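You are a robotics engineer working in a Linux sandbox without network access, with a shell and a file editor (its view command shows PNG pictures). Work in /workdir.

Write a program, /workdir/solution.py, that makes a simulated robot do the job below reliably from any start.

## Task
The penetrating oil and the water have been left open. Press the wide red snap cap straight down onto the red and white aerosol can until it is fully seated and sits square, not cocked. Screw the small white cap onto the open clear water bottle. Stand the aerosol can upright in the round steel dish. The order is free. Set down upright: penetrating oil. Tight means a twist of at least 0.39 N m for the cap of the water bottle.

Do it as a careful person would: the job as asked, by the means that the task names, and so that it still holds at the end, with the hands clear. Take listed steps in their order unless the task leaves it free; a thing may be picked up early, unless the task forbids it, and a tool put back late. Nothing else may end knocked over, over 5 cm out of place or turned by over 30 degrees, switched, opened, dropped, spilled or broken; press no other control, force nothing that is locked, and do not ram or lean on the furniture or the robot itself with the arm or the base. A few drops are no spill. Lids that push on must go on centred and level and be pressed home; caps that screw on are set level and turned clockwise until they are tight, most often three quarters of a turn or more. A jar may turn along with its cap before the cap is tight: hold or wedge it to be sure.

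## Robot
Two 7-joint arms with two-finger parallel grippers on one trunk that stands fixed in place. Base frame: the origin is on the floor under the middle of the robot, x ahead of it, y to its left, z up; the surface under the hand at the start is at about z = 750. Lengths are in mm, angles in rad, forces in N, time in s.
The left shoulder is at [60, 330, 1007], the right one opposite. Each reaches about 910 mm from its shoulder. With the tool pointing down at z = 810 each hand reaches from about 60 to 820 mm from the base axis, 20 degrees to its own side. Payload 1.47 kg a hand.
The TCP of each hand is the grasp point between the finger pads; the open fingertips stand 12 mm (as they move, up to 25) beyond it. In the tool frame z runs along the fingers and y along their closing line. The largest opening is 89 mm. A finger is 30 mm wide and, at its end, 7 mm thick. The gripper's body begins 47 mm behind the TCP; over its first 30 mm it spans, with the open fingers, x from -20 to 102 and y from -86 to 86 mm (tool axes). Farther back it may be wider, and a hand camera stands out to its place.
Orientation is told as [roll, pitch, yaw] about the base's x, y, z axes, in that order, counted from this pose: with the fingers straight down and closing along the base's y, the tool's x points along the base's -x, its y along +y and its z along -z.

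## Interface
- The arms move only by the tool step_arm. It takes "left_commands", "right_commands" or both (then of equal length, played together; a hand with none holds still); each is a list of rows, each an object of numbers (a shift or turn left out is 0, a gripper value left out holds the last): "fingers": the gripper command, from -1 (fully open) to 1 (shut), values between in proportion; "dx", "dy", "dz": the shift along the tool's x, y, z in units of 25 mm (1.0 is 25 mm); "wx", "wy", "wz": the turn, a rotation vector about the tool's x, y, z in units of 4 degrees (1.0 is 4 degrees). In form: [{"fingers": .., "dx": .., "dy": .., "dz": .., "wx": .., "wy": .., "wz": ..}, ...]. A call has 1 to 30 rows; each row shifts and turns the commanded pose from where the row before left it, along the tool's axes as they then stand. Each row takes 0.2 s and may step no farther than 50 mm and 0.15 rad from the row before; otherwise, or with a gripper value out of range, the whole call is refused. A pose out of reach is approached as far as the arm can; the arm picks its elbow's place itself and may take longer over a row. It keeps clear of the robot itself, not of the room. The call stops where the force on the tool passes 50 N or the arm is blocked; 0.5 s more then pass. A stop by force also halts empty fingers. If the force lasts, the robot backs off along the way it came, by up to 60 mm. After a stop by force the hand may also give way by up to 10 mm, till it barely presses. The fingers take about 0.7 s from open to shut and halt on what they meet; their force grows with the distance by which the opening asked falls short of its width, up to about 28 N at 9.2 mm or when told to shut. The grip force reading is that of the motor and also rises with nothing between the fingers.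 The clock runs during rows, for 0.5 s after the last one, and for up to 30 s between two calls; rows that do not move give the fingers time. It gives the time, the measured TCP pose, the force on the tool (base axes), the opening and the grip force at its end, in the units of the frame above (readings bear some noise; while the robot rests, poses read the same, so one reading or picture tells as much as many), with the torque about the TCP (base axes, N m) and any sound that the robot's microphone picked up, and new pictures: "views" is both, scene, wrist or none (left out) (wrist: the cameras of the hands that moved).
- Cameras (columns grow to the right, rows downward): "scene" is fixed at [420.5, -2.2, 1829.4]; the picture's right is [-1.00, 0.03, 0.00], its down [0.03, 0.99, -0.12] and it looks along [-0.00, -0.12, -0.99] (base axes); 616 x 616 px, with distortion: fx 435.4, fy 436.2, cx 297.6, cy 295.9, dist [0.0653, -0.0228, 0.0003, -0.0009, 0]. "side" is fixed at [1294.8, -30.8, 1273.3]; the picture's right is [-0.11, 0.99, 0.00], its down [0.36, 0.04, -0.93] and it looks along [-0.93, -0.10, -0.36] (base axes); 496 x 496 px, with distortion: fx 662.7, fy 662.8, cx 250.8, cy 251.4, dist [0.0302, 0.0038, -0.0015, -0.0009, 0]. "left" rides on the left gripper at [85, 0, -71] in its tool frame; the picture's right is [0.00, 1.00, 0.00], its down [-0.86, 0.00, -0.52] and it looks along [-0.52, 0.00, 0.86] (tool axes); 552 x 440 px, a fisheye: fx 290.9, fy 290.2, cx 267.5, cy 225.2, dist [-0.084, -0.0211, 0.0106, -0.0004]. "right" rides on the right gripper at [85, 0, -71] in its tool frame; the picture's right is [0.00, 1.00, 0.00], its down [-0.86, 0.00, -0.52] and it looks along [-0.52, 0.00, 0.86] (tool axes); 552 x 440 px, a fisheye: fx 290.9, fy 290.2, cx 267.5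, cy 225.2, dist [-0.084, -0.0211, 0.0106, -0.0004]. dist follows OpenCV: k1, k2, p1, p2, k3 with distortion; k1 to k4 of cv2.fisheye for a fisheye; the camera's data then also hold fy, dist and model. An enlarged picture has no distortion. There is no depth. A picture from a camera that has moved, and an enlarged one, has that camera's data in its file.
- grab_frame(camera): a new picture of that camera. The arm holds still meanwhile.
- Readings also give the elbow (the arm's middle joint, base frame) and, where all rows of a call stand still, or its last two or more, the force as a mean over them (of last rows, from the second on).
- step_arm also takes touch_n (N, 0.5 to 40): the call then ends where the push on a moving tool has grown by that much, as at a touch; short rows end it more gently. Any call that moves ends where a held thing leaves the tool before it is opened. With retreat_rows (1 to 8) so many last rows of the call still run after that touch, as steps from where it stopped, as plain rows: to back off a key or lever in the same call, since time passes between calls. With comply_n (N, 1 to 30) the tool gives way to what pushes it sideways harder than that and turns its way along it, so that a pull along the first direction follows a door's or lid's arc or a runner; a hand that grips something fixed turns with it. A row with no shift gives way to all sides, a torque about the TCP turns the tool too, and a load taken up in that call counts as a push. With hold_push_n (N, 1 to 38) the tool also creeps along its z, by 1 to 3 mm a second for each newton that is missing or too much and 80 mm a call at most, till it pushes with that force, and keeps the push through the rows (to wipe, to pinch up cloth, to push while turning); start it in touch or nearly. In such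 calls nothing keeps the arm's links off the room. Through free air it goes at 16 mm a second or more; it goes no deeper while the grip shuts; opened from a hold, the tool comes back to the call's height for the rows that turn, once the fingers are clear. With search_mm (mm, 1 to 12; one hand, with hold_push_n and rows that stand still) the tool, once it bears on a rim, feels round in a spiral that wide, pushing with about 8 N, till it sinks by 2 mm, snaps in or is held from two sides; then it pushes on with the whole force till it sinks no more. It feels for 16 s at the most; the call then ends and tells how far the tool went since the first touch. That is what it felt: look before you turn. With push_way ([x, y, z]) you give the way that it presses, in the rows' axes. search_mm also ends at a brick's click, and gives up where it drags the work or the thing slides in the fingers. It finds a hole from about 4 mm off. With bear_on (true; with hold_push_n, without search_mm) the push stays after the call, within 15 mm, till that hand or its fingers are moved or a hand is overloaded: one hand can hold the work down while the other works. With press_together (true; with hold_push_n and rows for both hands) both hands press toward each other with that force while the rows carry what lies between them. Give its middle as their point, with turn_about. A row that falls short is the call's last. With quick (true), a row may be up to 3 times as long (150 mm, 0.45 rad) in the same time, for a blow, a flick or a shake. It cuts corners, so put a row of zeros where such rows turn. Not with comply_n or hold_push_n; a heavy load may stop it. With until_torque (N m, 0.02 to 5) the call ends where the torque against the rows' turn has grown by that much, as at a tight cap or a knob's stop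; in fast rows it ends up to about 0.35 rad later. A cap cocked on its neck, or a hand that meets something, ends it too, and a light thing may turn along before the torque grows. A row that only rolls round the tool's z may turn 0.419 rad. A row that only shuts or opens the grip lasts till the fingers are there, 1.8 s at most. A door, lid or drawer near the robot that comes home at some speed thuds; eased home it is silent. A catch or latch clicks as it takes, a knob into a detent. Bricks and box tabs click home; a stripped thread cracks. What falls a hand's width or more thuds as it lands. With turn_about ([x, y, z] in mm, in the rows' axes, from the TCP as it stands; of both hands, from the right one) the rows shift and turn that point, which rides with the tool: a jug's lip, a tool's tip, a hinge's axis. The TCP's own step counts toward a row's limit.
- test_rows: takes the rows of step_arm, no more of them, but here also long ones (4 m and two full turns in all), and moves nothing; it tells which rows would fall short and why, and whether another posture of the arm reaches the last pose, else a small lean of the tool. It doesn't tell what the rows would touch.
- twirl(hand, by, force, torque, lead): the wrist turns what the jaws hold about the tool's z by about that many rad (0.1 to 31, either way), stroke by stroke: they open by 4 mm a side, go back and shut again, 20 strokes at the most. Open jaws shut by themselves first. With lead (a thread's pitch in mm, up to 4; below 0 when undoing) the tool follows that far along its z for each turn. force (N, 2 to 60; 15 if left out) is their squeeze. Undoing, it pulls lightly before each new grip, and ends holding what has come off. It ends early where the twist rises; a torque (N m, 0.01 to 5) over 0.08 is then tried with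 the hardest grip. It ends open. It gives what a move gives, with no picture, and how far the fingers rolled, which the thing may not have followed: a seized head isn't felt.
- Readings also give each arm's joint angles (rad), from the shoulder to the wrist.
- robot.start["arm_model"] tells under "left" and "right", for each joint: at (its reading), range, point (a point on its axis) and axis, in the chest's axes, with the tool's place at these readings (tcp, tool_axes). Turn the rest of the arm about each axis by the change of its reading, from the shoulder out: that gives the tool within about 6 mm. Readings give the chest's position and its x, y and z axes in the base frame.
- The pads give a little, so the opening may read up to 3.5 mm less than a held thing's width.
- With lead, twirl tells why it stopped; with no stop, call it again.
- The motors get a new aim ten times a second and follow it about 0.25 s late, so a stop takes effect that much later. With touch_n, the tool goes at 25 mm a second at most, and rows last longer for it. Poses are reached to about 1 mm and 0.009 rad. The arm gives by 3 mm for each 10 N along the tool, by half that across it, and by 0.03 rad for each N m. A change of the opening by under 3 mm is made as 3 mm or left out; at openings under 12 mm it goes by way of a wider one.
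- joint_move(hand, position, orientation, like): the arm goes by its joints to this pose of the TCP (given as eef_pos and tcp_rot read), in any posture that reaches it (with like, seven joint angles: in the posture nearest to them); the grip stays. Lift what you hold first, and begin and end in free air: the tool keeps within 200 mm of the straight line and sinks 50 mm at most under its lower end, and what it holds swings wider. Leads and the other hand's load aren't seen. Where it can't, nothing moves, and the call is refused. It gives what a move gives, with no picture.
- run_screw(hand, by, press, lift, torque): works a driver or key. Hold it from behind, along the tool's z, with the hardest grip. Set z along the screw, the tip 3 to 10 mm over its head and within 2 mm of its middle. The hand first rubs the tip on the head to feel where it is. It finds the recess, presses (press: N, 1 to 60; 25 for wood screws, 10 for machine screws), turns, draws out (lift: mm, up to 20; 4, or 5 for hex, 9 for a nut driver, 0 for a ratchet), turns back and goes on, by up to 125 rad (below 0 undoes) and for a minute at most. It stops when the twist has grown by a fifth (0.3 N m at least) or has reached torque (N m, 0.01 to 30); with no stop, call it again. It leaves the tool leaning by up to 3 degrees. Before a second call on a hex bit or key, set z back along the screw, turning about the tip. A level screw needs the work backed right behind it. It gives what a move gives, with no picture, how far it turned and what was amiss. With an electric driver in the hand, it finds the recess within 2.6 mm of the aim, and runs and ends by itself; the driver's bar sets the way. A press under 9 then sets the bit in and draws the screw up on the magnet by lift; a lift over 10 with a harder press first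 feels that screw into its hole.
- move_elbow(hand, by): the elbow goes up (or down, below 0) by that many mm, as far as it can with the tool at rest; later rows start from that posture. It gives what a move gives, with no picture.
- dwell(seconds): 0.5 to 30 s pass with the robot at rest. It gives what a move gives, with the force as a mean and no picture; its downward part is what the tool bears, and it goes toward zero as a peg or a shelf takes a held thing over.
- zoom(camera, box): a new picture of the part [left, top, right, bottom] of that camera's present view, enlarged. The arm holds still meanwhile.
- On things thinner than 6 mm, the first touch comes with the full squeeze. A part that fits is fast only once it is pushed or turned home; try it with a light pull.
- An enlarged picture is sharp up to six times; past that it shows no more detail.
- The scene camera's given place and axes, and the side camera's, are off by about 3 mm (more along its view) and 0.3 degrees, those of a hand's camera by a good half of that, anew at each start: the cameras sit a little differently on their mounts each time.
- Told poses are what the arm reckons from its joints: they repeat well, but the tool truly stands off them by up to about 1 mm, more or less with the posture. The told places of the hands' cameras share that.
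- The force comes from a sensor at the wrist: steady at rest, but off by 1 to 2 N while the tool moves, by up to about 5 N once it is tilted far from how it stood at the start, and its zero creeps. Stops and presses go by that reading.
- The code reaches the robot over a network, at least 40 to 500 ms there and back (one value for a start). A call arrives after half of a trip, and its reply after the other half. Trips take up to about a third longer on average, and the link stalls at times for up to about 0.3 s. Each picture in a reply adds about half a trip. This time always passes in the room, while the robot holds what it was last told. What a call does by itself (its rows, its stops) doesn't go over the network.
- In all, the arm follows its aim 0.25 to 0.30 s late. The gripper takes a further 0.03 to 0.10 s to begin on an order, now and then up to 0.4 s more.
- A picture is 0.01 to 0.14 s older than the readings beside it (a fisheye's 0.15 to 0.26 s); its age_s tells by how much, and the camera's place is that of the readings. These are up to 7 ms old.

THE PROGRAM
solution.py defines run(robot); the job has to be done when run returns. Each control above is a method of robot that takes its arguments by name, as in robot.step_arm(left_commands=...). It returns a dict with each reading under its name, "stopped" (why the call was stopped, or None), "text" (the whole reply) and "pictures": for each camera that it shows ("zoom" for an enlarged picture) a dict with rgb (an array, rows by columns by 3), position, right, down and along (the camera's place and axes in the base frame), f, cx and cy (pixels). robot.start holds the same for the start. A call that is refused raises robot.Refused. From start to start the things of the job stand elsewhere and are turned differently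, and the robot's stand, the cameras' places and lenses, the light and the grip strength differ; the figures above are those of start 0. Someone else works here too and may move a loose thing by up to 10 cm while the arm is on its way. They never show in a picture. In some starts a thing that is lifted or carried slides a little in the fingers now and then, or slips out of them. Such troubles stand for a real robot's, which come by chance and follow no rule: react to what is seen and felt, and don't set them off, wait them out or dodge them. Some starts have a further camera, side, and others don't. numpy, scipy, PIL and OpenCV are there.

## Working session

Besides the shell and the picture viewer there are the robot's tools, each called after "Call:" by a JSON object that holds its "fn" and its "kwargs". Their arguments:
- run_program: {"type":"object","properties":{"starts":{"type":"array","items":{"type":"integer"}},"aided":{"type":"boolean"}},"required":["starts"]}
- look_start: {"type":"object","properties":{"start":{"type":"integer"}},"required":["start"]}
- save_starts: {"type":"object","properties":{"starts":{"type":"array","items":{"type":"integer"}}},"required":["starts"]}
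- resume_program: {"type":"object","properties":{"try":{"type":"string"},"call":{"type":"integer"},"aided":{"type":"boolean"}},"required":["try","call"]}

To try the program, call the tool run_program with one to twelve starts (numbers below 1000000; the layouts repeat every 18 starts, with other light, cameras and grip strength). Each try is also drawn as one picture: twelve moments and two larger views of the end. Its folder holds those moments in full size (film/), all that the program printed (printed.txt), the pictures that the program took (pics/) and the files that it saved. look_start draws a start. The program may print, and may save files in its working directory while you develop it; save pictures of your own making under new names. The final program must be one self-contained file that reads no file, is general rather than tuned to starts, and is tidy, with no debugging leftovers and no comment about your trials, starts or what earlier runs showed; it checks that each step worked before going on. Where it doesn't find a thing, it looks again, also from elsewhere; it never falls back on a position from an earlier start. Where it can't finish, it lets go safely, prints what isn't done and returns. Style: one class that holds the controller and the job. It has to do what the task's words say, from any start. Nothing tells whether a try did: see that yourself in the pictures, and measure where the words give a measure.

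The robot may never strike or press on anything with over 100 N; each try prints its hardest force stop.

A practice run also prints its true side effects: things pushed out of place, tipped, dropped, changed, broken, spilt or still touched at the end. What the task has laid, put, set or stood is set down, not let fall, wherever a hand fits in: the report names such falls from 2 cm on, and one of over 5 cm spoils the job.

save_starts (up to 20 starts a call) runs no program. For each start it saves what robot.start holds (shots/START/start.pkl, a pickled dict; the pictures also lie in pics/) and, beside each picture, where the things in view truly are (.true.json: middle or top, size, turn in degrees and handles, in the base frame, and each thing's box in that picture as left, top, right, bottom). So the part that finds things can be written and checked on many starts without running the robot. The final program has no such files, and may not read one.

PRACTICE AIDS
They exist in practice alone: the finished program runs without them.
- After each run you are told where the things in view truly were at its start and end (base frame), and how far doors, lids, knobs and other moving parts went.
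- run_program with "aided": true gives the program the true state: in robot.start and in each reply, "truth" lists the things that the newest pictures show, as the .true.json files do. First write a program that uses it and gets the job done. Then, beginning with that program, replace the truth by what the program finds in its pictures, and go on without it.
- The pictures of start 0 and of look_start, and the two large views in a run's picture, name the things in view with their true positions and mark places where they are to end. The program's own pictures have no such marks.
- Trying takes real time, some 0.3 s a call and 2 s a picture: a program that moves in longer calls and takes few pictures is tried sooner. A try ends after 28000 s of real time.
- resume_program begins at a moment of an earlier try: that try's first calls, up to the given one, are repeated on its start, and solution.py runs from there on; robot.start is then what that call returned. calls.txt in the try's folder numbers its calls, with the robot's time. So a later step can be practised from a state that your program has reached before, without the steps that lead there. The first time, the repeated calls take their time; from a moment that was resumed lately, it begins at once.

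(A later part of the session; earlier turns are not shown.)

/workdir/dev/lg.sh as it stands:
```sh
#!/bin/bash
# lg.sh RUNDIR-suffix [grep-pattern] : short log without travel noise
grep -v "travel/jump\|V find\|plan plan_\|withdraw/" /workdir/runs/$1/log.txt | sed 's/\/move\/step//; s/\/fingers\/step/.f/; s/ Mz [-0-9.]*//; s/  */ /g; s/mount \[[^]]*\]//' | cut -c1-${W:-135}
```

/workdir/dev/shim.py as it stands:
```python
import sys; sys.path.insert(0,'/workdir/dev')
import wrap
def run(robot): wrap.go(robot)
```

Call:
{"fn": "run_program", "kwargs": {"starts": [243,244,245,246,247,248,249,250,251]}}

```text
start 243: the program ran to its end; ended at 303 s after 189 calls; force stops 1, the hardest at 50 N; side effects: none; picture: runs/033_start243/film.png
truly, at the start (base frame, mm): penetrating oil can middle [737.0, -120.0, 831.0], turned -124.0 degrees; bottle of water middle [423.0, 86.0, 844.0], turned -169.0 degrees; nipple dish top [442.0, -209.0, 764.0], turned -77.0 degrees; steel parts dish middle [442.0, -209.0, 771.0], turned -77.0 degrees; spanner middle [635.0, -250.0, 754.0], turned -78.0 degrees; lid middle [620.0, -90.0, 773.0], turned -90.0 degrees; cap of the water bottle middle [560.0, 30.0, 758.0], turned -90.0 degrees
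truly, at the end (base frame, mm): penetrating oil can middle [444.0, -206.0, 845.0], turned -116.0 degrees; bottle of water middle [423.0, 87.0, 844.0], turned -169.0 degrees; nipple dish top [442.0, -209.0, 764.0], turned -77.0 degrees; lid middle [444.0, -206.0, 917.0], turned -83.0 degrees
truly, parts that move: spoke 4 anticlockwise of the valve hole turns from 0 (shut) to 25 (open) degrees: -0 at the start, -0 to -0 on the way, -0 at the end; spoke 2 anticlockwise of the valve hole turns from 0 (shut) to 25 (open) degrees: -0 at the start, -0 to -0 on the way, -0 at the end; kitchen scale tare button slides from 0 (shut) to 2 (open) mm: -0 at the start, -0 to -0 on the way, -0 at the end; spoke 8 anticlockwise of the valve hole turns from 0 (shut) to 25 (open) degrees: 0 at the start, 0 to 0 on the way, 0 at the end; spoke 28 anticlockwise of the valve hole turns from 0 (shut) to 25 (open) degrees: -0 at the start, -0 to -0 on the way, -0 at the end; spoke 26 anticlockwise of the valve hole turns from 0 (shut) to 25 (open) degrees: -0 at the start, -0 to -0 on the way, -0 at the end; spoke 12 anticlockwise of the valve hole turns from 0 (shut) to 25 (open) degrees: 0 at the start, 0 to 0 on the way, 0 at the end; wheel axle turns from 0 (shut) to 360 (open) degrees: 0 at the start, 0 to 0 on the way, 0 at the end
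the right hand was stopped in row 7 (right hand): the held thing left the tool; the commanded pose is now the measured one
the right hand does not hold the capped can

start 244: the program ran to its end; ended at 277 s after 180 calls; force stops 0; side effects: none; picture: runs/033_start244/film.png
truly, at the start (base frame, mm): penetrating oil can middle [720.0, -146.0, 831.0], turned -133.0 degrees; bottle of water middle [313.0, 194.0, 844.0], turned 143.0 degrees; nipple dish top [299.0, -78.0, 764.0], turned 32.0 degrees; lid middle [520.0, -140.0, 773.0], turned -90.0 degrees; spanner middle [535.0, -300.0, 754.0], turned -78.0 degrees; steel parts dish middle [299.0, -78.0, 771.0], turned 32.0 degrees; cap of the water bottle middle [460.0, -20.0, 758.0], turned -90.0 degrees; axle nut middle [640.0, -235.0, 754.0], turned -90.0 degrees; spoke nipple middle [558.0, 374.0, 870.0], turned 27.0 degrees; spoke nipple middle [680.0, 218.0, 863.0], turned 40.0 degrees; spoke 6 anticlockwise of the valve hole middle [656.0, 309.0, 867.0], turned to -0.0 degrees (shut 0.0, open 25.0); spoke 8 anticlockwise of the valve hole middle [669.0, 299.0, 868.0], turned to 0.0 degrees (shut 0.0, open 25.0); spoke nipple middle [561.0, 409.0, 863.0], turned 42.0 degrees
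truly, at the end (base frame, mm): penetrating oil can middle [301.0, -80.0, 845.0], turned -135.0 degrees; bottle of water middle [312.0, 194.0, 844.0], turned 140.0 degrees; nipple dish top [299.0, -78.0, 764.0], turned 32.0 degrees; cap of the water bottle middle [312.0, 194.0, 934.0], turned 10.0 degrees; spoke nipple middle [561.0, 409.0, 863.0], turned 42.0 degrees; spoke nipple middle [558.0, 374.0, 870.0], turned 27.0 degrees; spoke nipple middle [572.0, 442.0, 853.0], turned 23.0 degrees; spoke nipple middle [589.0, 471.0, 843.0], turned 46.0 degrees; kitchen scale tare button middle [544.0, -575.0, 769.0], slid to -0.0 (shut 0.0, open 2.0); spoke 2 anticlockwise of the valve hole middle [627.0, 383.0, 862.0], turned to -0.0 degrees (shut 0.0, open 25.0); spoke 4 anticlockwise of the valve hole middle [628.0, 367.0, 867.0], turned to -0.0 degrees (shut 0.0, open 25.0)
truly, parts that move: spoke 6 anticlockwise of the valve hole turns from 0 (shut) to 25 (open) degrees: -0 at the start, -0 to -0 on the way, -0 at the end; spoke 8 anticlockwise of the valve hole turns from 0 (shut) to 25 (open) degrees: 0 at the start, 0 to 0 on the way, 0 at the end; spoke 4 anticlockwise of the valve hole turns from 0 (shut) to 25 (open) degrees: -0 at the start, -0 to -0 on the way, -0 at the end; spoke 5 anticlockwise of the valve hole turns from 0 (shut) to 25 (open) degrees: 0 at the start, 0 to 0 on the way, 0 at the end; spoke 2 anticlockwise of the valve hole turns from 0 (shut) to 25 (open) degrees: -0 at the start, -0 to -0 on the way, -0 at the end; spoke 3 anticlockwise of the valve hole turns from 0 (shut) to 25 (open) degrees: -0 at the start, -0 to -0 on the way, -0 at the end; spoke 28 anticlockwise of the valve hole turns from 0 (shut) to 25 (open) degrees: -0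 at the start, -0 to -0 on the way, -0 at the end; kitchen scale tare button slides from 0 (shut) to 2 (open) mm: -0 at the start, -0 to -0 on the way, -0 at the end

start 245: the program ran to its end; ended at 378 s after 238 calls; force stops 0; side effects: none; picture: runs/033_start245/film.png
truly, at the start (base frame, mm): penetrating oil can middle [779.0, -39.0, 831.0], turned 14.0 degrees; bottle of water middle [542.0, 105.0, 844.0], turned 101.0 degrees; nipple dish top [422.0, -72.0, 764.0], turned -118.0 degrees; steel parts dish middle [422.0, -72.0, 771.0], turned -118.0 degrees; spanner middle [685.0, -200.0, 754.0], turned -78.0 degrees; lid middle [670.0, -40.0, 773.0], turned -90.0 degrees
truly, at the end (base frame, mm): penetrating oil can middle [424.0, -71.0, 845.0], turned 85.0 degrees; bottle of water middle [542.0, 106.0, 844.0], turned 101.0 degrees; nipple dish top [422.0, -72.0, 764.0], turned -118.0 degrees
truly, parts that move: kitchen scale tare button slides from 0 (shut) to 2 (open) mm: -0 at the start, -0 to -0 on the way, -0 at the end; spoke 6 anticlockwise of the valve hole turns from 0 (shut) to 25 (open) degrees: -0 at the start, -0 to -0 on the way, -0 at the end; spoke 12 anticlockwise of the valve hole turns from 0 (shut) to 25 (open) degrees: 0 at the start, 0 to 0 on the way, 0 at the end; spoke 4 anticlockwise of the valve hole turns from 0 (shut) to 25 (open) degrees: -0 at the start, -0 to -0 on the way, -0 at the end; spoke 2 anticlockwise of the valve hole turns from 0 (shut) to 25 (open) degrees: -0 at the start, -0 to -0 on the way, -0 at the end; spoke 5 anticlockwise of the valve hole turns from 0 (shut) to 25 (open) degrees: 0 at the start, 0 to 0 on the way, 0 at the end; spoke 3 anticlockwise of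 the valve hole turns from 0 (shut) to 25 (open) degrees: -0 at the start, -0 to -0 on the way, -0 at the end; spoke 1 anticlockwise of the valve hole turns from 0 (shut) to 25 (open) degrees: -0 at the start, -0 to -0 on the way, -0 at the end
the right hand was stopped in row 5 (right hand): the held thing left the tool; the commanded pose is now the measured one
the right hand does not hold the capped can

start 246: the program ran to its end; ended at 317 s after 198 calls; force stops 0; side effects: none; picture: runs/033_start246/film.png
truly, at the start (base frame, mm): penetrating oil can middle [784.0, -19.0, 831.0], turned -38.0 degrees; bottle of water middle [299.0, 122.0, 844.0], turned 178.0 degrees; nipple dish top [273.0, -110.0, 764.0], turned -124.0 degrees; cap of the water bottle middle [460.0, 80.0, 758.0], turned -90.0 degrees; steel parts dish middle [273.0, -110.0, 771.0], turned -124.0 degrees; lid middle [520.0, -40.0, 773.0], turned -90.0 degrees; spoke nipple middle [594.0, 376.0, 878.0], turned 31.0 degrees; spoke nipple middle [619.0, 350.0, 875.0], turned 34.0 degrees; spanner middle [535.0, -200.0, 754.0], turned -78.0 degrees; spoke nipple middle [575.0, 406.0, 878.0], turned 32.0 degrees; spoke nipple middle [648.0, 331.0, 870.0], turned 22.0 degrees; spoke nipple middle [563.0, 440.0, 876.0], turned 37.0 degrees; spoke nipple middle [680.0, 318.0, 863.0], turned 40.0 degrees
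truly, at the end (base frame, mm): penetrating oil can middle [272.0, -113.0, 845.0], turned -96.0 degrees; bottle of water middle [298.0, 122.0, 844.0], turned -179.0 degrees; nipple dish top [273.0, -110.0, 764.0], turned -124.0 degrees; spoke nipple middle [558.0, 474.0, 870.0], turned 27.0 degrees; spoke nipple middle [563.0, 440.0, 876.0], turned 37.0 degrees; spoke nipple middle [575.0, 406.0, 878.0], turned 32.0 degrees; spoke nipple middle [594.0, 376.0, 878.0], turned 31.0 degrees; spoke 4 anticlockwise of the valve hole middle [628.0, 467.0, 867.0], turned to -0.0 degrees (shut 0.0, open 25.0); spoke 2 anticlockwise of the valve hole middle [627.0, 483.0, 862.0], turned to -0.0 degrees (shut 0.0, open 25.0); spoke 3 anticlockwise of the valve hole middle [621.0, 458.0, 842.0], turned to -0.0 degrees (shut 0.0, open 25.0); spoke 5 anticlockwise of the valve hole middle [624.0, 442.0, 842.0], turned to 0.0 degrees (shut 0.0, open 25.0); kitchen scale tare button middle [544.0, -475.0, 769.0], slid to -0.0 (shut 0.0, open 2.0); spoke nipple middle [619.0, 350.0, 875.0], turned 34.0 degrees; cap of the water bottle middle [298.0, 122.0, 934.0], turned 35.0 degrees; spoke 1 anticlockwise of the valve hole middle [633.0, 519.0, 825.0], turned to -0.0 degrees (shut 0.0, open 25.0)
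truly, parts that move: kitchen scale tare button slides from 0 (shut) to 2 (open) mm: -0 at the start, -0 to -0 on the way, -0 at the end; spoke 6 anticlockwise of the valve hole turns from 0 (shut) to 25 (open) degrees: -0 at the start, -0 to -0 on the way, -0 at the end; spoke 8 anticlockwise of the valve hole turns from 0 (shut) to 25 (open) degrees: 0 at the start, 0 to 0 on the way, 0 at the end; spoke 4 anticlockwise of the valve hole turns from 0 (shut) to 25 (open) degrees: -0 at the start, -0 to -0 on the way, -0 at the end; spoke 5 anticlockwise of the valve hole turns from 0 (shut) to 25 (open) degrees: 0 at the start, 0 to 0 on the way, 0 at the end; spoke 7 anticlockwise of the valve hole turns from 0 (shut) to 25 (open) degrees: 0 at the start, 0 to 0 on the way, 0 at the end; spoke 2 anticlockwise of the valve hole turns from 0 (shut) to 25 (open) degrees: -0 at the start, -0 to -0 on the way, -0 at the end; spoke 3 anticlockwise of the valve hole turns from 0 (shut) to 25 (open) degrees: -0 at the start, -0 to -0 on the way, -0 at the end

start 247: the program ran to its end; ended at 336 s after 186 calls; force stops 0; side effects: none; picture: runs/033_start247/film.png
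truly, at the start (base frame, mm): penetrating oil can middle [678.0, 9.0, 831.0], turned 100.0 degrees; bottle of water middle [507.0, 304.0, 844.0], turned -168.0 degrees; nipple dish top [413.0, -32.0, 764.0], turned -67.0 degrees; steel parts dish middle [413.0, -32.0, 771.0], turned -67.0 degrees; lid middle [620.0, -90.0, 773.0], turned -90.0 degrees
truly, at the end (base frame, mm): penetrating oil can middle [415.0, -31.0, 845.0], turned 98.0 degrees; bottle of water middle [511.0, 302.0, 844.0], turned -164.0 degrees; nipple dish top [413.0, -32.0, 764.0], turned -67.0 degrees; cap of the water bottle middle [511.0, 302.0, 934.0], turned 6.0 degrees
truly, parts that move: kitchen scale tare button slides from 0 (shut) to 2 (open) mm: -0 at the start, -0 to -0 on the way, -0 at the end; degreaser spray trigger turns from 0 (shut) to 20 (open) degrees: -0 at the start, -0 to -0 on the way, -0 at the end; spoke 5 anticlockwise of the valve hole turns from 0 (shut) to 25 (open) degrees: 0 at the start, 0 to 0 on the way, 0 at the end; spoke 6 anticlockwise of the valve hole turns from 0 (shut) to 25 (open) degrees: -0 at the start, -0 to -0 on the way, -0 at the end; spoke 2 anticlockwise of the valve hole turns from 0 (shut) to 25 (open) degrees: -0 at the start, -0 to -0 on the way, -0 at the end; spoke 8 anticlockwise of the valve hole turns from 0 (shut) to 25 (open) degrees: 0 at the start, 0 to 0 on the way, 0 at the end; spoke 7 anticlockwise of the valve hole turns from 0 (shut) to 25 (open) degrees: 0 at the start, 0 to 0 on the way, 0 at the end; spoke 9 anticlockwise of the valve hole turns from 0 (shut) to 25 (open) degrees: 0 at the start, 0 to 0 on the way, 0 at the end

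start 248: the program ran to its end; ended at 348 s after 195 calls; force stops 0; side effects: none; picture: runs/033_start248/film.png
truly, at the start (base frame, mm): penetrating oil can middle [759.0, -137.0, 831.0], turned 19.0 degrees; bottle of water middle [443.0, 68.0, 844.0], turned -131.0 degrees; nipple dish top [451.0, -120.0, 764.0], turned 79.0 degrees; steel parts dish middle [451.0, -120.0, 771.0], turned 79.0 degrees; lid middle [670.0, -140.0, 773.0], turned -90.0 degrees; cap of the water bottle middle [610.0, -20.0, 758.0], turned -90.0 degrees; spanner middle [685.0, -300.0, 754.0], turned -78.0 degrees
truly, at the end (base frame, mm): penetrating oil can middle [452.0, -120.0, 845.0], turned -50.0 degrees; bottle of water middle [442.0, 70.0, 844.0], turned -129.0 degrees; nipple dish top [451.0, -120.0, 764.0], turned 79.0 degrees
truly, parts that move: spoke 4 anticlockwise of the valve hole turns from 0 (shut) to 25 (open) degrees: -0 at the start, -0 to -0 on the way, -0 at the end; spoke 2 anticlockwise of the valve hole turns from 0 (shut) to 25 (open) degrees: -0 at the start, -0 to -0 on the way, -0 at the end; spoke 3 anticlockwise of the valve hole turns from 0 (shut) to 25 (open) degrees: -0 at the start, -0 to -0 on the way, -0 at the end; spoke 5 anticlockwise of the valve hole turns from 0 (shut) to 25 (open) degrees: 0 at the start, 0 to 0 on the way, 0 at the end; spoke 6 anticlockwise of the valve hole turns from 0 (shut) to 25 (open) degrees: -0 at the start, -0 to -0 on the way, -0 at the end; spoke 8 anticlockwise of the valve hole turns from 0 (shut) to 25 (open) degrees: 0 at the start, 0 to 0 on the way, 0 at the end; spoke 7 anticlockwise of the valve hole turns from 0 (shut) to 25 (open) degrees: 0 at the start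, 0 to 0 on the way, 0 at the end; spoke 28 anticlockwise of the valve hole turns from 0 (shut) to 25 (open) degrees: -0 at the start, -0 to -0 on the way, -0 at the end

start 249: the program ran to its end; ended at 301 s after 185 calls; force stops 0; side effects: none; picture: runs/033_start249/film.png
truly, at the start (base frame, mm): penetrating oil can middle [821.0, -111.0, 831.0], turned -150.0 degrees; bottle of water middle [267.0, 81.0, 844.0], turned 139.0 degrees; nipple dish top [336.0, -123.0, 764.0], turned 88.0 degrees; steel parts dish middle [336.0, -123.0, 771.0], turned 88.0 degrees; lid middle [520.0, -140.0, 773.0], turned -90.0 degrees; cap of the water bottle middle [460.0, -20.0, 758.0], turned -90.0 degrees; spanner middle [535.0, -300.0, 754.0], turned -78.0 degrees; spoke 6 anticlockwise of the valve hole middle [656.0, 309.0, 867.0], turned to -0.0 degrees (shut 0.0, open 25.0); spoke 8 anticlockwise of the valve hole middle [669.0, 299.0, 868.0], turned to 0.0 degrees (shut 0.0, open 25.0)
truly, at the end (base frame, mm): penetrating oil can middle [337.0, -123.0, 845.0], turned -138.0 degrees; bottle of water middle [266.0, 81.0, 844.0], turned 138.0 degrees; nipple dish top [336.0, -123.0, 764.0], turned 88.0 degrees; kitchen scale tare button middle [544.0, -575.0, 769.0], slid to -0.0 (shut 0.0, open 2.0); spoke 2 anticlockwise of the valve hole middle [627.0, 383.0, 862.0], turned to -0.0 degrees (shut 0.0, open 25.0); spoke 4 anticlockwise of the valve hole middle [628.0, 367.0, 867.0], turned to -0.0 degrees (shut 0.0, open 25.0)
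truly, parts that move: spoke 6 anticlockwise of the valve hole turns from 0 (shut) to 25 (open) degrees: -0 at the start, -0 to -0 on the way, -0 at the end; spoke 8 anticlockwise of the valve hole turns from 0 (shut) to 25 (open) degrees: 0 at the start, 0 to 0 on the way, 0 at the end; spoke 4 anticlockwise of the valve hole turns from 0 (shut) to 25 (open) degrees: -0 at the start, -0 to -0 on the way, -0 at the end; spoke 2 anticlockwise of the valve hole turns from 0 (shut) to 25 (open) degrees: -0 at the start, -0 to -0 on the way, -0 at the end; spoke 5 anticlockwise of the valve hole turns from 0 (shut) to 25 (open) degrees: 0 at the start, 0 to 0 on the way, 0 at the end; spoke 3 anticlockwise of the valve hole turns from 0 (shut) to 25 (open) degrees: -0 at the start, -0 to -0 on the way, -0 at the end; spoke 7 anticlockwise of the valve hole turns from 0 (shut) to 25 (open) degrees: 0 at the start, 0 to 0 on the way, 0 at the end; spoke 9 anticlockwise of the valve hole turns from 0 (shut) to 25 (open) degrees: 0 at the start, 0 to 0 on the way, 0 at the end
the right hand was stopped in row 10 (right hand): the held thing left the tool; the commanded pose is now the measured one
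the right hand does not hold the capped can

start 250: the program ran to its end; ended at 300 s after 205 calls; force stops 0; side effects: none; picture: runs/033_start250/film.png
truly, at the start (base frame, mm): penetrating oil can middle [780.0, -83.0, 831.0], turned -30.0 degrees; bottle of water middle [537.0, 133.0, 844.0], turned -64.0 degrees; nipple dish top [472.0, -100.0, 764.0], turned 164.0 degrees; steel parts dish middle [472.0, -100.0, 771.0], turned 164.0 degrees; lid middle [670.0, -90.0, 773.0], turned -90.0 degrees; spanner middle [685.0, -250.0, 754.0], turned -78.0 degrees; cap of the water bottle middle [610.0, 30.0, 758.0], turned -90.0 degrees
truly, at the end (base frame, mm): penetrating oil can middle [473.0, -100.0, 845.0], turned -21.0 degrees; bottle of water middle [538.0, 135.0, 844.0], turned -66.0 degrees; nipple dish top [472.0, -100.0, 764.0], turned 164.0 degrees
truly, parts that move: spoke 6 anticlockwise of the valve hole turns from 0 (shut) to 25 (open) degrees: -0 at the start, -0 to -0 on the way, -0 at the end; spoke 5 anticlockwise of the valve hole turns from 0 (shut) to 25 (open) degrees: 0 at the start, 0 to 0 on the way, 0 at the end; spoke 8 anticlockwise of the valve hole turns from 0 (shut) to 25 (open) degrees: 0 at the start, 0 to 0 on the way, 0 at the end; spoke 3 anticlockwise of the valve hole turns from 0 (shut) to 25 (open) degrees: -0 at the start, -0 to -0 on the way, -0 at the end; spoke 4 anticlockwise of the valve hole turns from 0 (shut) to 25 (open) degrees: -0 at the start, -0 to -0 on the way, -0 at the end; spoke 7 anticlockwise of the valve hole turns from 0 (shut) to 25 (open) degrees: 0 at the start, 0 to 0 on the way, 0 at the end; spoke 2 anticlockwise of the valve hole turns from 0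 (shut) to 25 (open) degrees: -0 at the start, -0 to -0 on the way, -0 at the end; spoke 9 anticlockwise of the valve hole turns from 0 (shut) to 25 (open) degrees: 0 at the start, 0 to 0 on the way, 0 at the end
the right hand was stopped in row 3 (right hand): the held thing left the tool; the commanded pose is now the measured one
the right hand does not hold the capped can

start 251: the program ran to its end; ended at 330 s after 222 calls; force stops 0; side effects: none; picture: runs/033_start251/film.png
truly, at the start (base frame, mm): penetrating oil can middle [814.0, -166.0, 831.0], turned -145.0 degrees; bottle of water middle [491.0, 45.0, 844.0], turned 158.0 degrees; nipple dish top [357.0, -201.0, 764.0], turned -89.0 degrees; steel parts dish middle [357.0, -201.0, 771.0], turned -89.0 degrees; cap of the water bottle middle [560.0, 30.0, 758.0], turned -90.0 degrees
truly, at the end (base frame, mm): penetrating oil can middle [359.0, -202.0, 845.0], turned -103.0 degrees; bottle of water middle [491.0, 46.0, 844.0], turned 156.0 degrees; nipple dish top [357.0, -201.0, 764.0], turned -89.0 degrees; lid middle [359.0, -202.0, 917.0], turned -37.0 degrees
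truly, parts that move: spoke 2 anticlockwise of the valve hole turns from 0 (shut) to 25 (open) degrees: -0 at the start, -0 to -0 on the way, -0 at the end; kitchen scale tare button slides from 0 (shut) to 2 (open) mm: -0 at the start, -0 to -0 on the way, -0 at the end; spoke 12 anticlockwise of the valve hole turns from 0 (shut) to 25 (open) degrees: 0 at the start, 0 to 0 on the way, 0 at the end; spoke 5 anticlockwise of the valve hole turns from 0 (shut) to 25 (open) degrees: 0 at the start, 0 to 0 on the way, 0 at the end; spoke 3 anticlockwise of the valve hole turns from 0 (shut) to 25 (open) degrees: -0 at the start, -0 to -0 on the way, -0 at the end; spoke 4 anticlockwise of the valve hole turns from 0 (shut) to 25 (open) degrees: -0 at the start, -0 to -0 on the way, -0 at the end; sprockets on the hub turns from 0 (shut) to 360 (open) degrees: -0 at the start, -0 to -0 on the way, -0 at the end; spoke 1 anticlockwise of the valve hole turns from 0 (shut) to 25 (open) degrees: -0 at the start, -0 to -0 on the way, -0 at the end
```

```bash
cd /workdir && ls runs/033_start243 runs/033_start243/film | head -40; head -c 1500 runs/033_start243/calls.txt; echo; grep -n -i "stop" runs/033_start243/calls.txt | cut -c1-260 | head -30
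```

```text
runs/033_start243:
calls.txt
film
film.png
pics
printed.txt
solution.py

runs/033_start243/film:
00_0s.png
01_14s.png
02_43s.png
03_60s.png
04_82s.png
05_112s.png
06_137s.png
07_167s.png
08_197s.png
09_221s.png
10_271s.png
11_303s.png
1 2.3 s joint_move
2 4.2 s joint_move
3 6.0 s joint_move
4 6.9 s joint_move
5 8.8 s joint_move
6 10.4 s joint_move
7 12.0 s joint_move
8 13.6 s joint_move
9 13.8 s grab_frame
10 14.7 s zoom
11 15.4 s zoom
12 16.6 s zoom
13 16.8 s zoom
14 17.1 s zoom
15 18.5 s zoom
16 19.2 s zoom
17 20.7 s zoom
18 26.8 s zoom
19 27.1 s zoom
20 27.4 s zoom
21 30.4 s joint_move
22 32.2 s joint_move
23 34.7 s joint_move
24 36.6 s step_arm
25 43.2 s step_arm
26 44.5 s joint_move
27 46.3 s joint_move
28 48.1 s joint_move
29 49.1 s step_arm
30 49.3 s grab_frame
31 50.4 s step_arm
32 54.5 s step_arm
33 56.3 s step_arm
34 57.5 s step_arm
35 59.8 s joint_move
36 61.5 s joint_move
37 63.3 s joint_move
38 65.0 s joint_move
39 66.7 s joint_move
40 67.8 s step_arm
41 74.3 s step_arm
42 74.4 s grab_frame
43 75.6 s step_arm
44 78.0 s step_arm
45 79.2 s step_arm
46 82.3 s step_arm
47 82.5 s grab_frame
48 82.7 s zoom
49 83.0 s zoom
50 85.0 s step_arm
51 85.8 s step_arm
52 87.3 s step_arm
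53 93.2 s step_arm
54 93.4 s grab_frame
55 93.7 s zoom
56 94.9 s step_arm
57 99.4 s step_arm
58 100.2 s step_arm
59 103.9 s step_arm
60 105.0 s step_arm
61 111.7 s step_arm
62 113.4 s step_arm
63 115.3 s step_arm
64 116.2 s step_arm
65 122.3 s step_arm
66 123.4 s step_arm
67 128.5 s step_arm
68 130.0 s step_arm
69 131.5 s step_arm
70 133.0 s step_arm
71 134.5 s step_arm
72 135.9 s step_arm
73 137.4 s step_arm
74 138.5 s step_arm
75 139.8 s step_arm
76 141.1 s step_arm
77 144.0 s joint_move
78 145.7 s joint_move
79 146.9 s step
```

View /workdir/runs/033_start243/film.png

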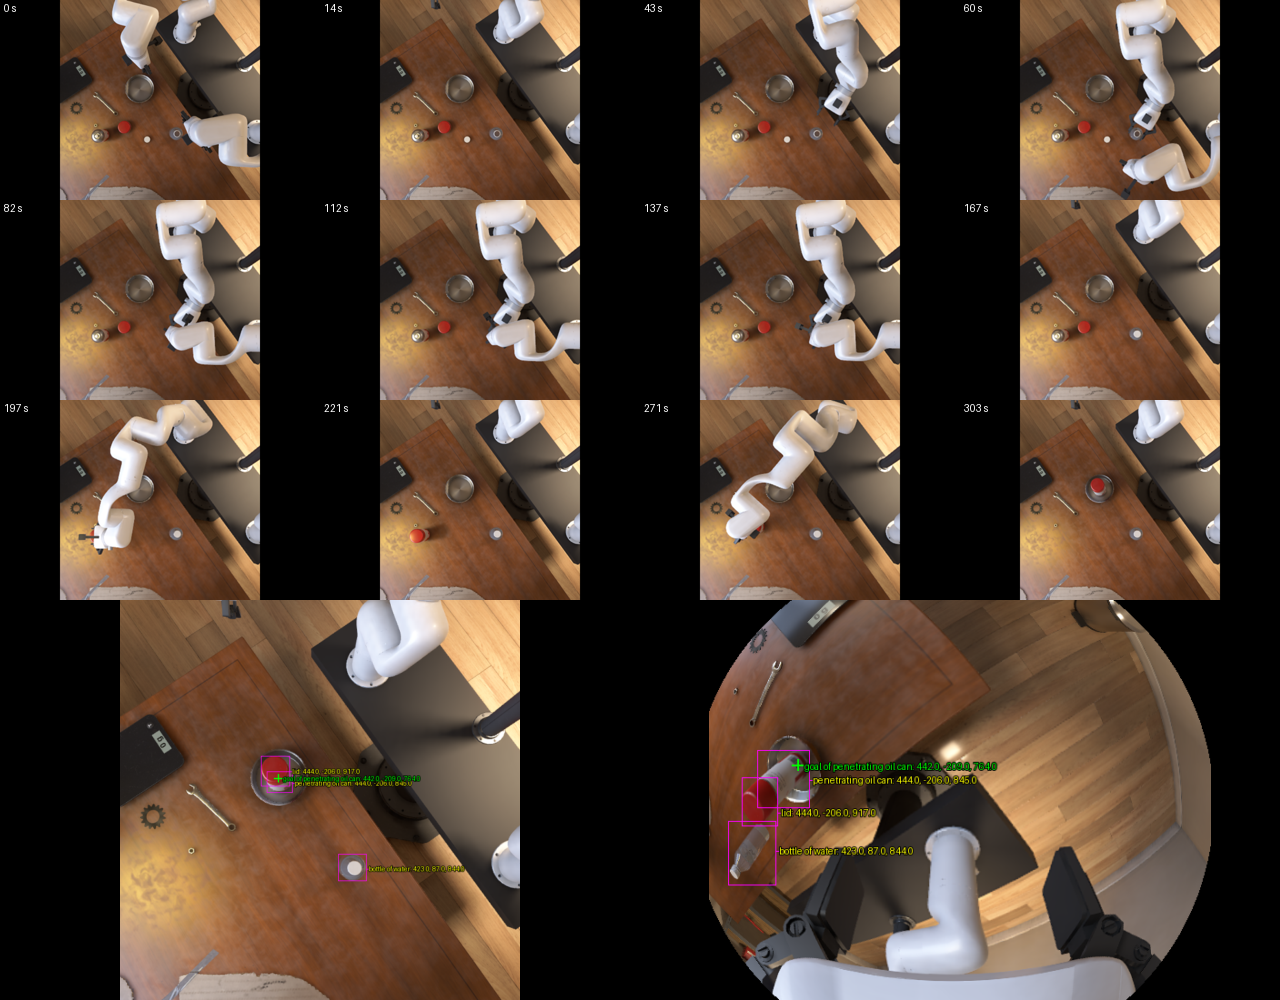

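```bash
cd /workdir && sed -n 79,190p runs/033_start243/calls.txt | awk '{printf "%s:%s:%s ", $1,$2,substr($4,1,4)}'; echo; cp dev/shim.py solution.py
```

```text
79:146.9:step 80:148.4:step 81:150.2:step 82:152.6:join 83:154.4:join 84:155.2:join 85:155.4:grab 86:156.3:zoom 87:157.0:zoom 88:157.3:zoom 89:157.6:zoom 90:158.6:zoom 91:159.3:zoom 92:160.7:zoom 93:166.6:zoom 94:166.9:zoom 95:167.2:zoom 96:169.0:step 97:171.9:join 98:174.4:join 99:175.5:step 100:180.3:step 101:180.5:grab 102:181.7:step 103:185.2:step 104:187.0:step 105:189.0:step 106:189.2:grab 107:191.6:step 108:193.1:step 109:196.6:step 110:196.7:grab 111:198.1:step 112:199.4:step 113:200.7:step 114:202.0:step 115:203.2:step 116:204.5:step 117:205.8:step 118:207.1:step 119:208.3:step 120:209.6:step 121:210.9:step 122:212.2:step 123:213.7:step 124:214.7:step 125:216.7:join 126:219.1:join 127:220.8:join 128:220.9:grab 129:221.9:zoom 130:222.5:zoom 131:222.8:zoom 132:223.1:zoom 133:224.1:zoom 134:225.4:zoom 135:227.5:step 136:229.4:join 137:231.2:join 138:232.9:join 139:234.0:step 140:234.2:grab 141:235.4:step 142:241.7:step 143:243.0:step 144:245.0:step 145:246.3:step 146:247.8:step 147:248.8:step 148:251.7:join 149:253.3:join 150:255.0:join 151:256.7:join 152:256.8:grab 153:257.8:zoom 154:258.5:zoom 155:258.8:zoom 156:259.1:zoom 157:260.1:zoom 158:260.8:zoom 159:261.8:zoom 160:263.5:step 161:264.8:join 162:267.2:join 163:269.6:join 164:271.5:step 165:271.6:grab 166:272.9:step 167:277.3:step 168:278.6:step 169:280.9:step 170:281.1:grab 171:283.5:step 172:284.4:step 173:288.0:step 174:288.1:grab 175:289.3:step 176:290.8:step 177:291.9:step 178:293.9:join 179:295.6:join 180:297.3:join 181:298.2:join 182:298.3:grab 183:299.2:zoom 184:299.9:zoom 185:300.1:zoom 186:300.4:zoom 187:301.5:zoom 188:302.1:zoom 189:303.2:zoom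 
```

Call:
{"fn": "run_program", "kwargs": {"starts": [243,245,249,250], "aided": true}}

```text
start 243: the program ran to its end; ended at 303 s after 193 calls; force stops 0; side effects: none; picture: runs/034_start243/film.png
truly, at the start (base frame, mm): penetrating oil can middle [737.0, -120.0, 831.0], turned -124.0 degrees; bottle of water middle [423.0, 86.0, 844.0], turned -169.0 degrees; nipple dish top [442.0, -209.0, 764.0], turned -77.0 degrees; steel parts dish middle [442.0, -209.0, 771.0], turned -77.0 degrees; spanner middle [635.0, -250.0, 754.0], turned -78.0 degrees; lid middle [620.0, -90.0, 773.0], turned -90.0 degrees; cap of the water bottle middle [560.0, 30.0, 758.0], turned -90.0 degrees
truly, at the end (base frame, mm): penetrating oil can middle [445.0, -207.0, 845.0], turned -120.0 degrees; bottle of water middle [424.0, 86.0, 844.0], turned -171.0 degrees; nipple dish top [442.0, -209.0, 764.0], turned -77.0 degrees; lid middle [445.0, -207.0, 917.0], turned -87.0 degrees
truly, parts that move: spoke 4 anticlockwise of the valve hole turns from 0 (shut) to 25 (open) degrees: -0 at the start, -0 to -0 on the way, -0 at the end; spoke 2 anticlockwise of the valve hole turns from 0 (shut) to 25 (open) degrees: -0 at the start, -0 to -0 on the way, -0 at the end; kitchen scale tare button slides from 0 (shut) to 2 (open) mm: -0 at the start, -0 to -0 on the way, -0 at the end; spoke 8 anticlockwise of the valve hole turns from 0 (shut) to 25 (open) degrees: 0 at the start, 0 to 0 on the way, 0 at the end; spoke 28 anticlockwise of the valve hole turns from 0 (shut) to 25 (open) degrees: -0 at the start, -0 to -0 on the way, -0 at the end; spoke 26 anticlockwise of the valve hole turns from 0 (shut) to 25 (open) degrees: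 -0 at the start, -0 to -0 on the way, -0 at the end; spoke 12 anticlockwise of the valve hole turns from 0 (shut) to 25 (open) degrees: 0 at the start, 0 to 0 on the way, 0 at the end; wheel axle turns from 0 (shut) to 360 (open) degrees: 0 at the start, 0 to 0 on the way, 0 at the end

start 245: the program ran to its end; ended at 333 s after 211 calls; force stops 0; side effects: none; picture: runs/034_start245/film.png
truly, at the start (base frame, mm): penetrating oil can middle [779.0, -39.0, 831.0], turned 14.0 degrees; bottle of water middle [542.0, 105.0, 844.0], turned 101.0 degrees; nipple dish top [422.0, -72.0, 764.0], turned -118.0 degrees; steel parts dish middle [422.0, -72.0, 771.0], turned -118.0 degrees; spanner middle [685.0, -200.0, 754.0], turned -78.0 degrees; lid middle [670.0, -40.0, 773.0], turned -90.0 degrees
truly, at the end (base frame, mm): penetrating oil can middle [423.0, -72.0, 845.0], turned 34.0 degrees; bottle of water middle [543.0, 106.0, 844.0], turned 101.0 degrees; nipple dish top [422.0, -72.0, 764.0], turned -118.0 degrees
truly, parts that move: kitchen scale tare button slides from 0 (shut) to 2 (open) mm: -0 at the start, -0 to -0 on the way, -0 at the end; spoke 6 anticlockwise of the valve hole turns from 0 (shut) to 25 (open) degrees: -0 at the start, -0 to -0 on the way, -0 at the end; spoke 12 anticlockwise of the valve hole turns from 0 (shut) to 25 (open) degrees: 0 at the start, 0 to 0 on the way, 0 at the end; spoke 4 anticlockwise of the valve hole turns from 0 (shut) to 25 (open) degrees: -0 at the start, -0 to -0 on the way, -0 at the end; spoke 2 anticlockwise of the valve hole turns from 0 (shut) to 25 (open) degrees: -0 at the start, -0 to -0 on the way, -0 at the end; spoke 5 anticlockwise of the valve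 hole turns from 0 (shut) to 25 (open) degrees: 0 at the start, 0 to 0 on the way, 0 at the end; spoke 3 anticlockwise of the valve hole turns from 0 (shut) to 25 (open) degrees: -0 at the start, -0 to -0 on the way, -0 at the end; spoke 1 anticlockwise of the valve hole turns from 0 (shut) to 25 (open) degrees: -0 at the start, -0 to -0 on the way, -0 at the end

start 249: the program ran to its end; ended at 337 s after 209 calls; force stops 0; side effects: none; picture: runs/034_start249/film.png
truly, at the start (base frame, mm): penetrating oil can middle [821.0, -111.0, 831.0], turned -150.0 degrees; bottle of water middle [267.0, 81.0, 844.0], turned 139.0 degrees; nipple dish top [336.0, -123.0, 764.0], turned 88.0 degrees; steel parts dish middle [336.0, -123.0, 771.0], turned 88.0 degrees; lid middle [520.0, -140.0, 773.0], turned -90.0 degrees; cap of the water bottle middle [460.0, -20.0, 758.0], turned -90.0 degrees; spanner middle [535.0, -300.0, 754.0], turned -78.0 degrees; spoke 6 anticlockwise of the valve hole middle [656.0, 309.0, 867.0], turned to -0.0 degrees (shut 0.0, open 25.0); spoke 8 anticlockwise of the valve hole middle [669.0, 299.0, 868.0], turned to 0.0 degrees (shut 0.0, open 25.0)
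truly, at the end (base frame, mm): penetrating oil can middle [338.0, -126.0, 845.0], turned 152.0 degrees; bottle of water middle [265.0, 81.0, 844.0], turned 138.0 degrees; nipple dish top [336.0, -123.0, 764.0], turned 88.0 degrees; kitchen scale tare button middle [544.0, -575.0, 769.0], slid to -0.0 (shut 0.0, open 2.0); spoke 2 anticlockwise of the valve hole middle [627.0, 383.0, 862.0], turned to -0.0 degrees (shut 0.0, open 25.0); spoke 4 anticlockwise of the valve hole middle [628.0, 367.0, 867.0], turned to -0.0 degrees (shut 0.0, open 25.0); lid middle [338.0, -126.0, 917.0], turned -115.0 degrees
truly, parts that move: spoke 6 anticlockwise of the valve hole turns from 0 (shut) to 25 (open) degrees: -0 at the start, -0 to -0 on the way, -0 at the end; spoke 8 anticlockwise of the valve hole turns from 0 (shut) to 25 (open) degrees: 0 at the start, 0 to 0 on the way, 0 at the end; spoke 4 anticlockwise of the valve hole turns from 0 (shut) to 25 (open) degrees: -0 at the start, -0 to -0 on the way, -0 at the end; spoke 2 anticlockwise of the valve hole turns from 0 (shut) to 25 (open) degrees: -0 at the start, -0 to -0 on the way, -0 at the end; spoke 5 anticlockwise of the valve hole turns from 0 (shut) to 25 (open) degrees: 0 at the start, 0 to 0 on the way, 0 at the end; spoke 3 anticlockwise of the valve hole turns from 0 (shut) to 25 (open) degrees: -0 at the start, -0 to -0 on the way, -0 at the end; spoke 7 anticlockwise of the valve hole turns from 0 (shut) to 25 (open) degrees: 0 at the start, 0 to 0 on the way, 0 at the end; spoke 9 anticlockwise of the valve hole turns from 0 (shut) to 25 (open) degrees: 0 at the start, 0 to 0 on the way, 0 at the end
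[173] the right hand was stopped in row 6 (right hand): the held thing left the tool; the commanded pose is now the measured one
[173] the right hand does not hold the lid

start 250: the program ran to its end; ended at 261 s after 180 calls; force stops 0; side effects: none; picture: runs/034_start250/film.png
truly, at the start (base frame, mm): penetrating oil can middle [780.0, -83.0, 831.0], turned -30.0 degrees; bottle of water middle [537.0, 133.0, 844.0], turned -64.0 degrees; nipple dish top [472.0, -100.0, 764.0], turned 164.0 degrees; steel parts dish middle [472.0, -100.0, 771.0], turned 164.0 degrees; lid middle [670.0, -90.0, 773.0], turned -90.0 degrees; spanner middle [685.0, -250.0, 754.0], turned -78.0 degrees; cap of the water bottle middle [610.0, 30.0, 758.0], turned -90.0 degrees
truly, at the end (base frame, mm): penetrating oil can middle [475.0, -101.0, 845.0], turned -75.0 degrees; bottle of water middle [538.0, 134.0, 844.0], turned -67.0 degrees; nipple dish top [472.0, -100.0, 764.0], turned 164.0 degrees
truly, parts that move: spoke 6 anticlockwise of the valve hole turns from 0 (shut) to 25 (open) degrees: -0 at the start, -0 to -0 on the way, -0 at the end; spoke 5 anticlockwise of the valve hole turns from 0 (shut) to 25 (open) degrees: 0 at the start, 0 to 0 on the way, 0 at the end; spoke 8 anticlockwise of the valve hole turns from 0 (shut) to 25 (open) degrees: 0 at the start, 0 to 0 on the way, 0 at the end; spoke 3 anticlockwise of the valve hole turns from 0 (shut) to 25 (open) degrees: -0 at the start, -0 to -0 on the way, -0 at the end; spoke 4 anticlockwise of the valve hole turns from 0 (shut) to 25 (open) degrees: -0 at the start, -0 to -0 on the way, -0 at the end; spoke 7 anticlockwise of the valve hole turns from 0 (shut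) to 25 (open) degrees: 0 at the start, 0 to 0 on the way, 0 at the end; spoke 2 anticlockwise of the valve hole turns from 0 (shut) to 25 (open) degrees: -0 at the start, -0 to -0 on the way, -0 at the end; spoke 9 anticlockwise of the valve hole turns from 0 (shut) to 25 (open) degrees: 0 at the start, 0 to 0 on the way, 0 at the end
```

```bash
cd /workdir && cat > dev/say.py <<'EOF'
import re
def run(robot):
    s=robot.start
    print({k:s.get(k) for k in ('clock','stopped','heard','right_eef_pos','right_ft_force','right_width','right_finger_force','left_ft_force')})
EOF
cp dev/say.py solution.py; W=170 dev/lg.sh 034_start243 | grep -n "press\|lower" | cut -c1-170
```

```text
25:51 [85.8] lower l [422.2, 85.6, 970.2] F [-0.3, -0.2, 0.3] w 31.1 27.0 
27:52 [87.9] lower l [422.4, 85.9, 955.6] F [-0.6, 0.4, 0.8] w 31.1 26.6 stopped in row 7 (left hand): the force on the tool changed by as much as was asked; the commande
79:108 [188.8] lower r [738.5, -120.0, 948.0] F [0.8, 1.0, -0.3] w 64.4 26.8 
81:109 [192.2] lower r [738.1, -119.9, 912.7] F [-0.8, 1.2, 0.7] w 64.8 26.7 stopped in row 14 (right hand): the force on the tool changed by as much as was asked; the co
86:111 [193.8] press r [738.3, -120.2, 912.9] F [-1.7, 1.6, 3.9] w 64.8 27.4 
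88:112 [195.1] press r [738.3, -119.7, 912.8] F [-2.5, 0.9, 6.1] w 64.8 27.1 
90:113 [196.3] press r [737.8, -119.6, 912.6] F [-2.6, 1.2, 8.1] w 64.8 27.2 
93:114 [197.6] press r [737.8, -119.5, 912.5] F [-3.0, 0.5, 11.2] w 64.8 26.6 
95:115 [198.9] press r [737.7, -119.6, 912.4] F [-2.5, 1.2, 12.9] w 64.8 27.3 
97:116 [200.2] press r [737.7, -119.6, 912.2] F [-4.2, 0.6, 16.3] w 64.8 26.3 
99:117 [201.4] press r [737.8, -119.6, 912.0] F [-5.4, -0.1, 18.3] w 64.8 26.7 
100:118 [202.7] press r [737.6, -119.6, 911.9] F [-3.8, 0.2, 20.1] w 64.8 26.7 
102:119 [204.0] press r [737.4, -119.7, 911.7] F [-3.6, 0.4, 22.7] w 64.8 26.6 
104:120 [205.3] press r [737.3, -119.6, 910.3] F [-1.4, 1.7, 23.2] w 64.8 26.7 snap
106:121 [206.6] press r [737.3, -119.6, 910.2] F [-3.7, 1.1, 26.2] w 64.8 27.1 
107:122 [207.9] press r [737.5, -120.0, 910.5] F [0.4, 0.3, -0.7] w 64.8 27.0 
127:147 [246.0] lower r [513.9, -60.5, 842.2] F [0.7, 1.1, -1.4] w 65.2 26.8 stopped in row 9 (right hand): the force on the tool changed by as much as was asked; the com
149:176 [284.7] lower r [444.0, -209.1, 934.4] F [0.1, 0.2, -2.8] w 65.5 27.5 
152:177 [288.2] lower r [443.9, -208.7, 900.2] F [0.1, 0.1, -2.4] w 65.5 26.9 stopped in row 14 (right hand): the force on the tool changed by as much as was asked; the c
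```

Call:
{"fn": "resume_program", "kwargs": {"try": "033_start243", "call": 144}}

```text
start 243: the program ran to its end; ended at 245 s after 0 calls; force stops 1, the hardest at 50 N; side effects: none; picture: runs/035_start243/film.png
truly, at the start (base frame, mm): penetrating oil can middle [737.0, -120.0, 831.0], turned -124.0 degrees; bottle of water middle [423.0, 86.0, 844.0], turned -169.0 degrees; nipple dish top [442.0, -209.0, 764.0], turned -77.0 degrees; steel parts dish middle [442.0, -209.0, 771.0], turned -77.0 degrees; spanner middle [635.0, -250.0, 754.0], turned -78.0 degrees; lid middle [620.0, -90.0, 773.0], turned -90.0 degrees; cap of the water bottle middle [560.0, 30.0, 758.0], turned -90.0 degrees
truly, at the end (base frame, mm): penetrating oil can middle [648.0, -110.0, 831.0], turned -81.0 degrees; bottle of water middle [423.0, 87.0, 844.0], turned -169.0 degrees; nipple dish top [442.0, -209.0, 764.0], turned -77.0 degrees; lid middle [648.0, -110.0, 903.0], turned -48.0 degrees; steel parts dish middle [442.0, -209.0, 771.0], turned -77.0 degrees; spanner middle [635.0, -250.0, 754.0], turned -78.0 degrees; axle nut middle [740.0, -185.0, 754.0], turned -90.0 degrees; cap of the water bottle middle [423.0, 87.0, 934.0], turned -10.0 degrees; oily sprocket middle [775.0, -320.0, 751.0], turned -90.0 degrees; spoke nipple middle [748.0, 281.0, 870.0], turned 22.0 degrees; strip of grey tape middle [927.0, 79.0, 752.0], turned -90.0 degrees; spoke nipple middle [780.0, 268.0, 863.0], turned 40.0 degrees; spoke nipple middle [719.0, 300.0, 875.0], turned 34.0 degrees; kitchen scale middle [730.0, -470.0, 759.0], turned -90.0 degrees; spoke nipple middle [694.0, 326.0, 878.0], turned 31.0 degrees; kitchen scale tare button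 middle [644.0, -525.0, 769.0], slid to -0.0 (shut 0.0, open 2.0)
truly, parts that move: spoke 4 anticlockwise of the valve hole turns from 0 (shut) to 25 (open) degrees: -0 at the start, -0 to -0 on the way, -0 at the end; spoke 2 anticlockwise of the valve hole turns from 0 (shut) to 25 (open) degrees: -0 at the start, -0 to -0 on the way, -0 at the end; kitchen scale tare button slides from 0 (shut) to 2 (open) mm: -0 at the start, -0 to -0 on the way, -0 at the end; spoke 8 anticlockwise of the valve hole turns from 0 (shut) to 25 (open) degrees: 0 at the start, 0 to 0 on the way, 0 at the end; spoke 28 anticlockwise of the valve hole turns from 0 (shut) to 25 (open) degrees: -0 at the start, -0 to -0 on the way, -0 at the end; spoke 26 anticlockwise of the valve hole turns from 0 (shut) to 25 (open) degrees: -0 at the start, -0 to -0 on the way, -0 at the end; spoke 12 anticlockwise of the valve hole turns from 0 (shut) to 25 (open) degrees: 0 at the start, 0 to 0 on the way, 0 at the end; wheel axle turns from 0 (shut) to 360 (open) degrees: 0 at the start, 0 to 0 on the way, 0 at the end
{'clock': 245.0, 'stopped': 'stopped in row 7 (right hand): the held thing left the tool; the commanded pose is now the measured one', 'heard': None, 'right_eef_pos': [559.2, -94.0, 860.1], 'right_ft_force': [0.6, 1.1, 1.0], 'right_width': 54.0, 'right_finger_force': 0.1, 'left_ft_force': [-0.6, -0.2, 0.1]}
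```

Call:
{"fn": "resume_program", "kwargs": {"try": "033_start243", "call": 123}}

```text
start 243: the program ran to its end; ended at 214 s after 0 calls; force stops 1, the hardest at 50 N; side effects: none; picture: runs/036_start243/film.png
truly, at the start (base frame, mm): penetrating oil can middle [737.0, -120.0, 831.0], turned -124.0 degrees; bottle of water middle [423.0, 86.0, 844.0], turned -169.0 degrees; nipple dish top [442.0, -209.0, 764.0], turned -77.0 degrees; steel parts dish middle [442.0, -209.0, 771.0], turned -77.0 degrees; spanner middle [635.0, -250.0, 754.0], turned -78.0 degrees; lid middle [620.0, -90.0, 773.0], turned -90.0 degrees; cap of the water bottle middle [560.0, 30.0, 758.0], turned -90.0 degrees
truly, at the end (base frame, mm): penetrating oil can middle [734.0, -120.0, 831.0], turned -124.0 degrees; bottle of water middle [423.0, 87.0, 844.0], turned -169.0 degrees; nipple dish top [442.0, -209.0, 764.0], turned -77.0 degrees; lid middle [734.0, -120.0, 903.0], turned -91.0 degrees; axle nut middle [740.0, -185.0, 754.0], turned -90.0 degrees; spanner middle [635.0, -250.0, 754.0], turned -78.0 degrees; oily sprocket middle [775.0, -320.0, 751.0], turned -90.0 degrees; strip of grey tape middle [927.0, 79.0, 752.0], turned -90.0 degrees; jar lid middle [945.0, -380.0, 849.0], turned -90.0 degrees; steel parts dish middle [442.0, -209.0, 771.0], turned -77.0 degrees; glass jar middle [945.0, -380.0, 801.0], turned -90.0 degrees; flat screwdriver middle [1020.0, -315.0, 762.0], turned -90.0 degrees; cap of the water bottle middle [423.0, 87.0, 934.0], turned -10.0 degrees; kitchen scale middle [730.0, -470.0, 759.0], turned -90.0 degrees; spoke nipple middle [780.0, 268.0, 863.0], turned 40.0 degrees; spoke nipple middle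 [815.0, 263.0, 854.0], turned 21.0 degrees
truly, parts that move: spoke 4 anticlockwise of the valve hole turns from 0 (shut) to 25 (open) degrees: -0 at the start, -0 to -0 on the way, -0 at the end; spoke 2 anticlockwise of the valve hole turns from 0 (shut) to 25 (open) degrees: -0 at the start, -0 to -0 on the way, -0 at the end; kitchen scale tare button slides from 0 (shut) to 2 (open) mm: -0 at the start, -0 to -0 on the way, -0 at the end; spoke 8 anticlockwise of the valve hole turns from 0 (shut) to 25 (open) degrees: 0 at the start, 0 to 0 on the way, 0 at the end; spoke 28 anticlockwise of the valve hole turns from 0 (shut) to 25 (open) degrees: -0 at the start, -0 to -0 on the way, -0 at the end; spoke 26 anticlockwise of the valve hole turns from 0 (shut) to 25 (open) degrees: -0 at the start, -0 to -0 on the way, -0 at the end; spoke 12 anticlockwise of the valve hole turns from 0 (shut) to 25 (open) degrees: 0 at the start, 0 to 0 on the way, 0 at the end; wheel axle turns from 0 (shut) to 360 (open) degrees: 0 at the start, 0 to 0 on the way, 0 at the end
{'clock': 213.7, 'stopped': None, 'heard': None, 'right_eef_pos': [739.3, -123.0, 950.0], 'right_ft_force': [0.2, 0.7, 0.3], 'right_width': 88.7, 'right_finger_force': 0.1, 'left_ft_force': [-0.6, -0.2, 0.4]}
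```

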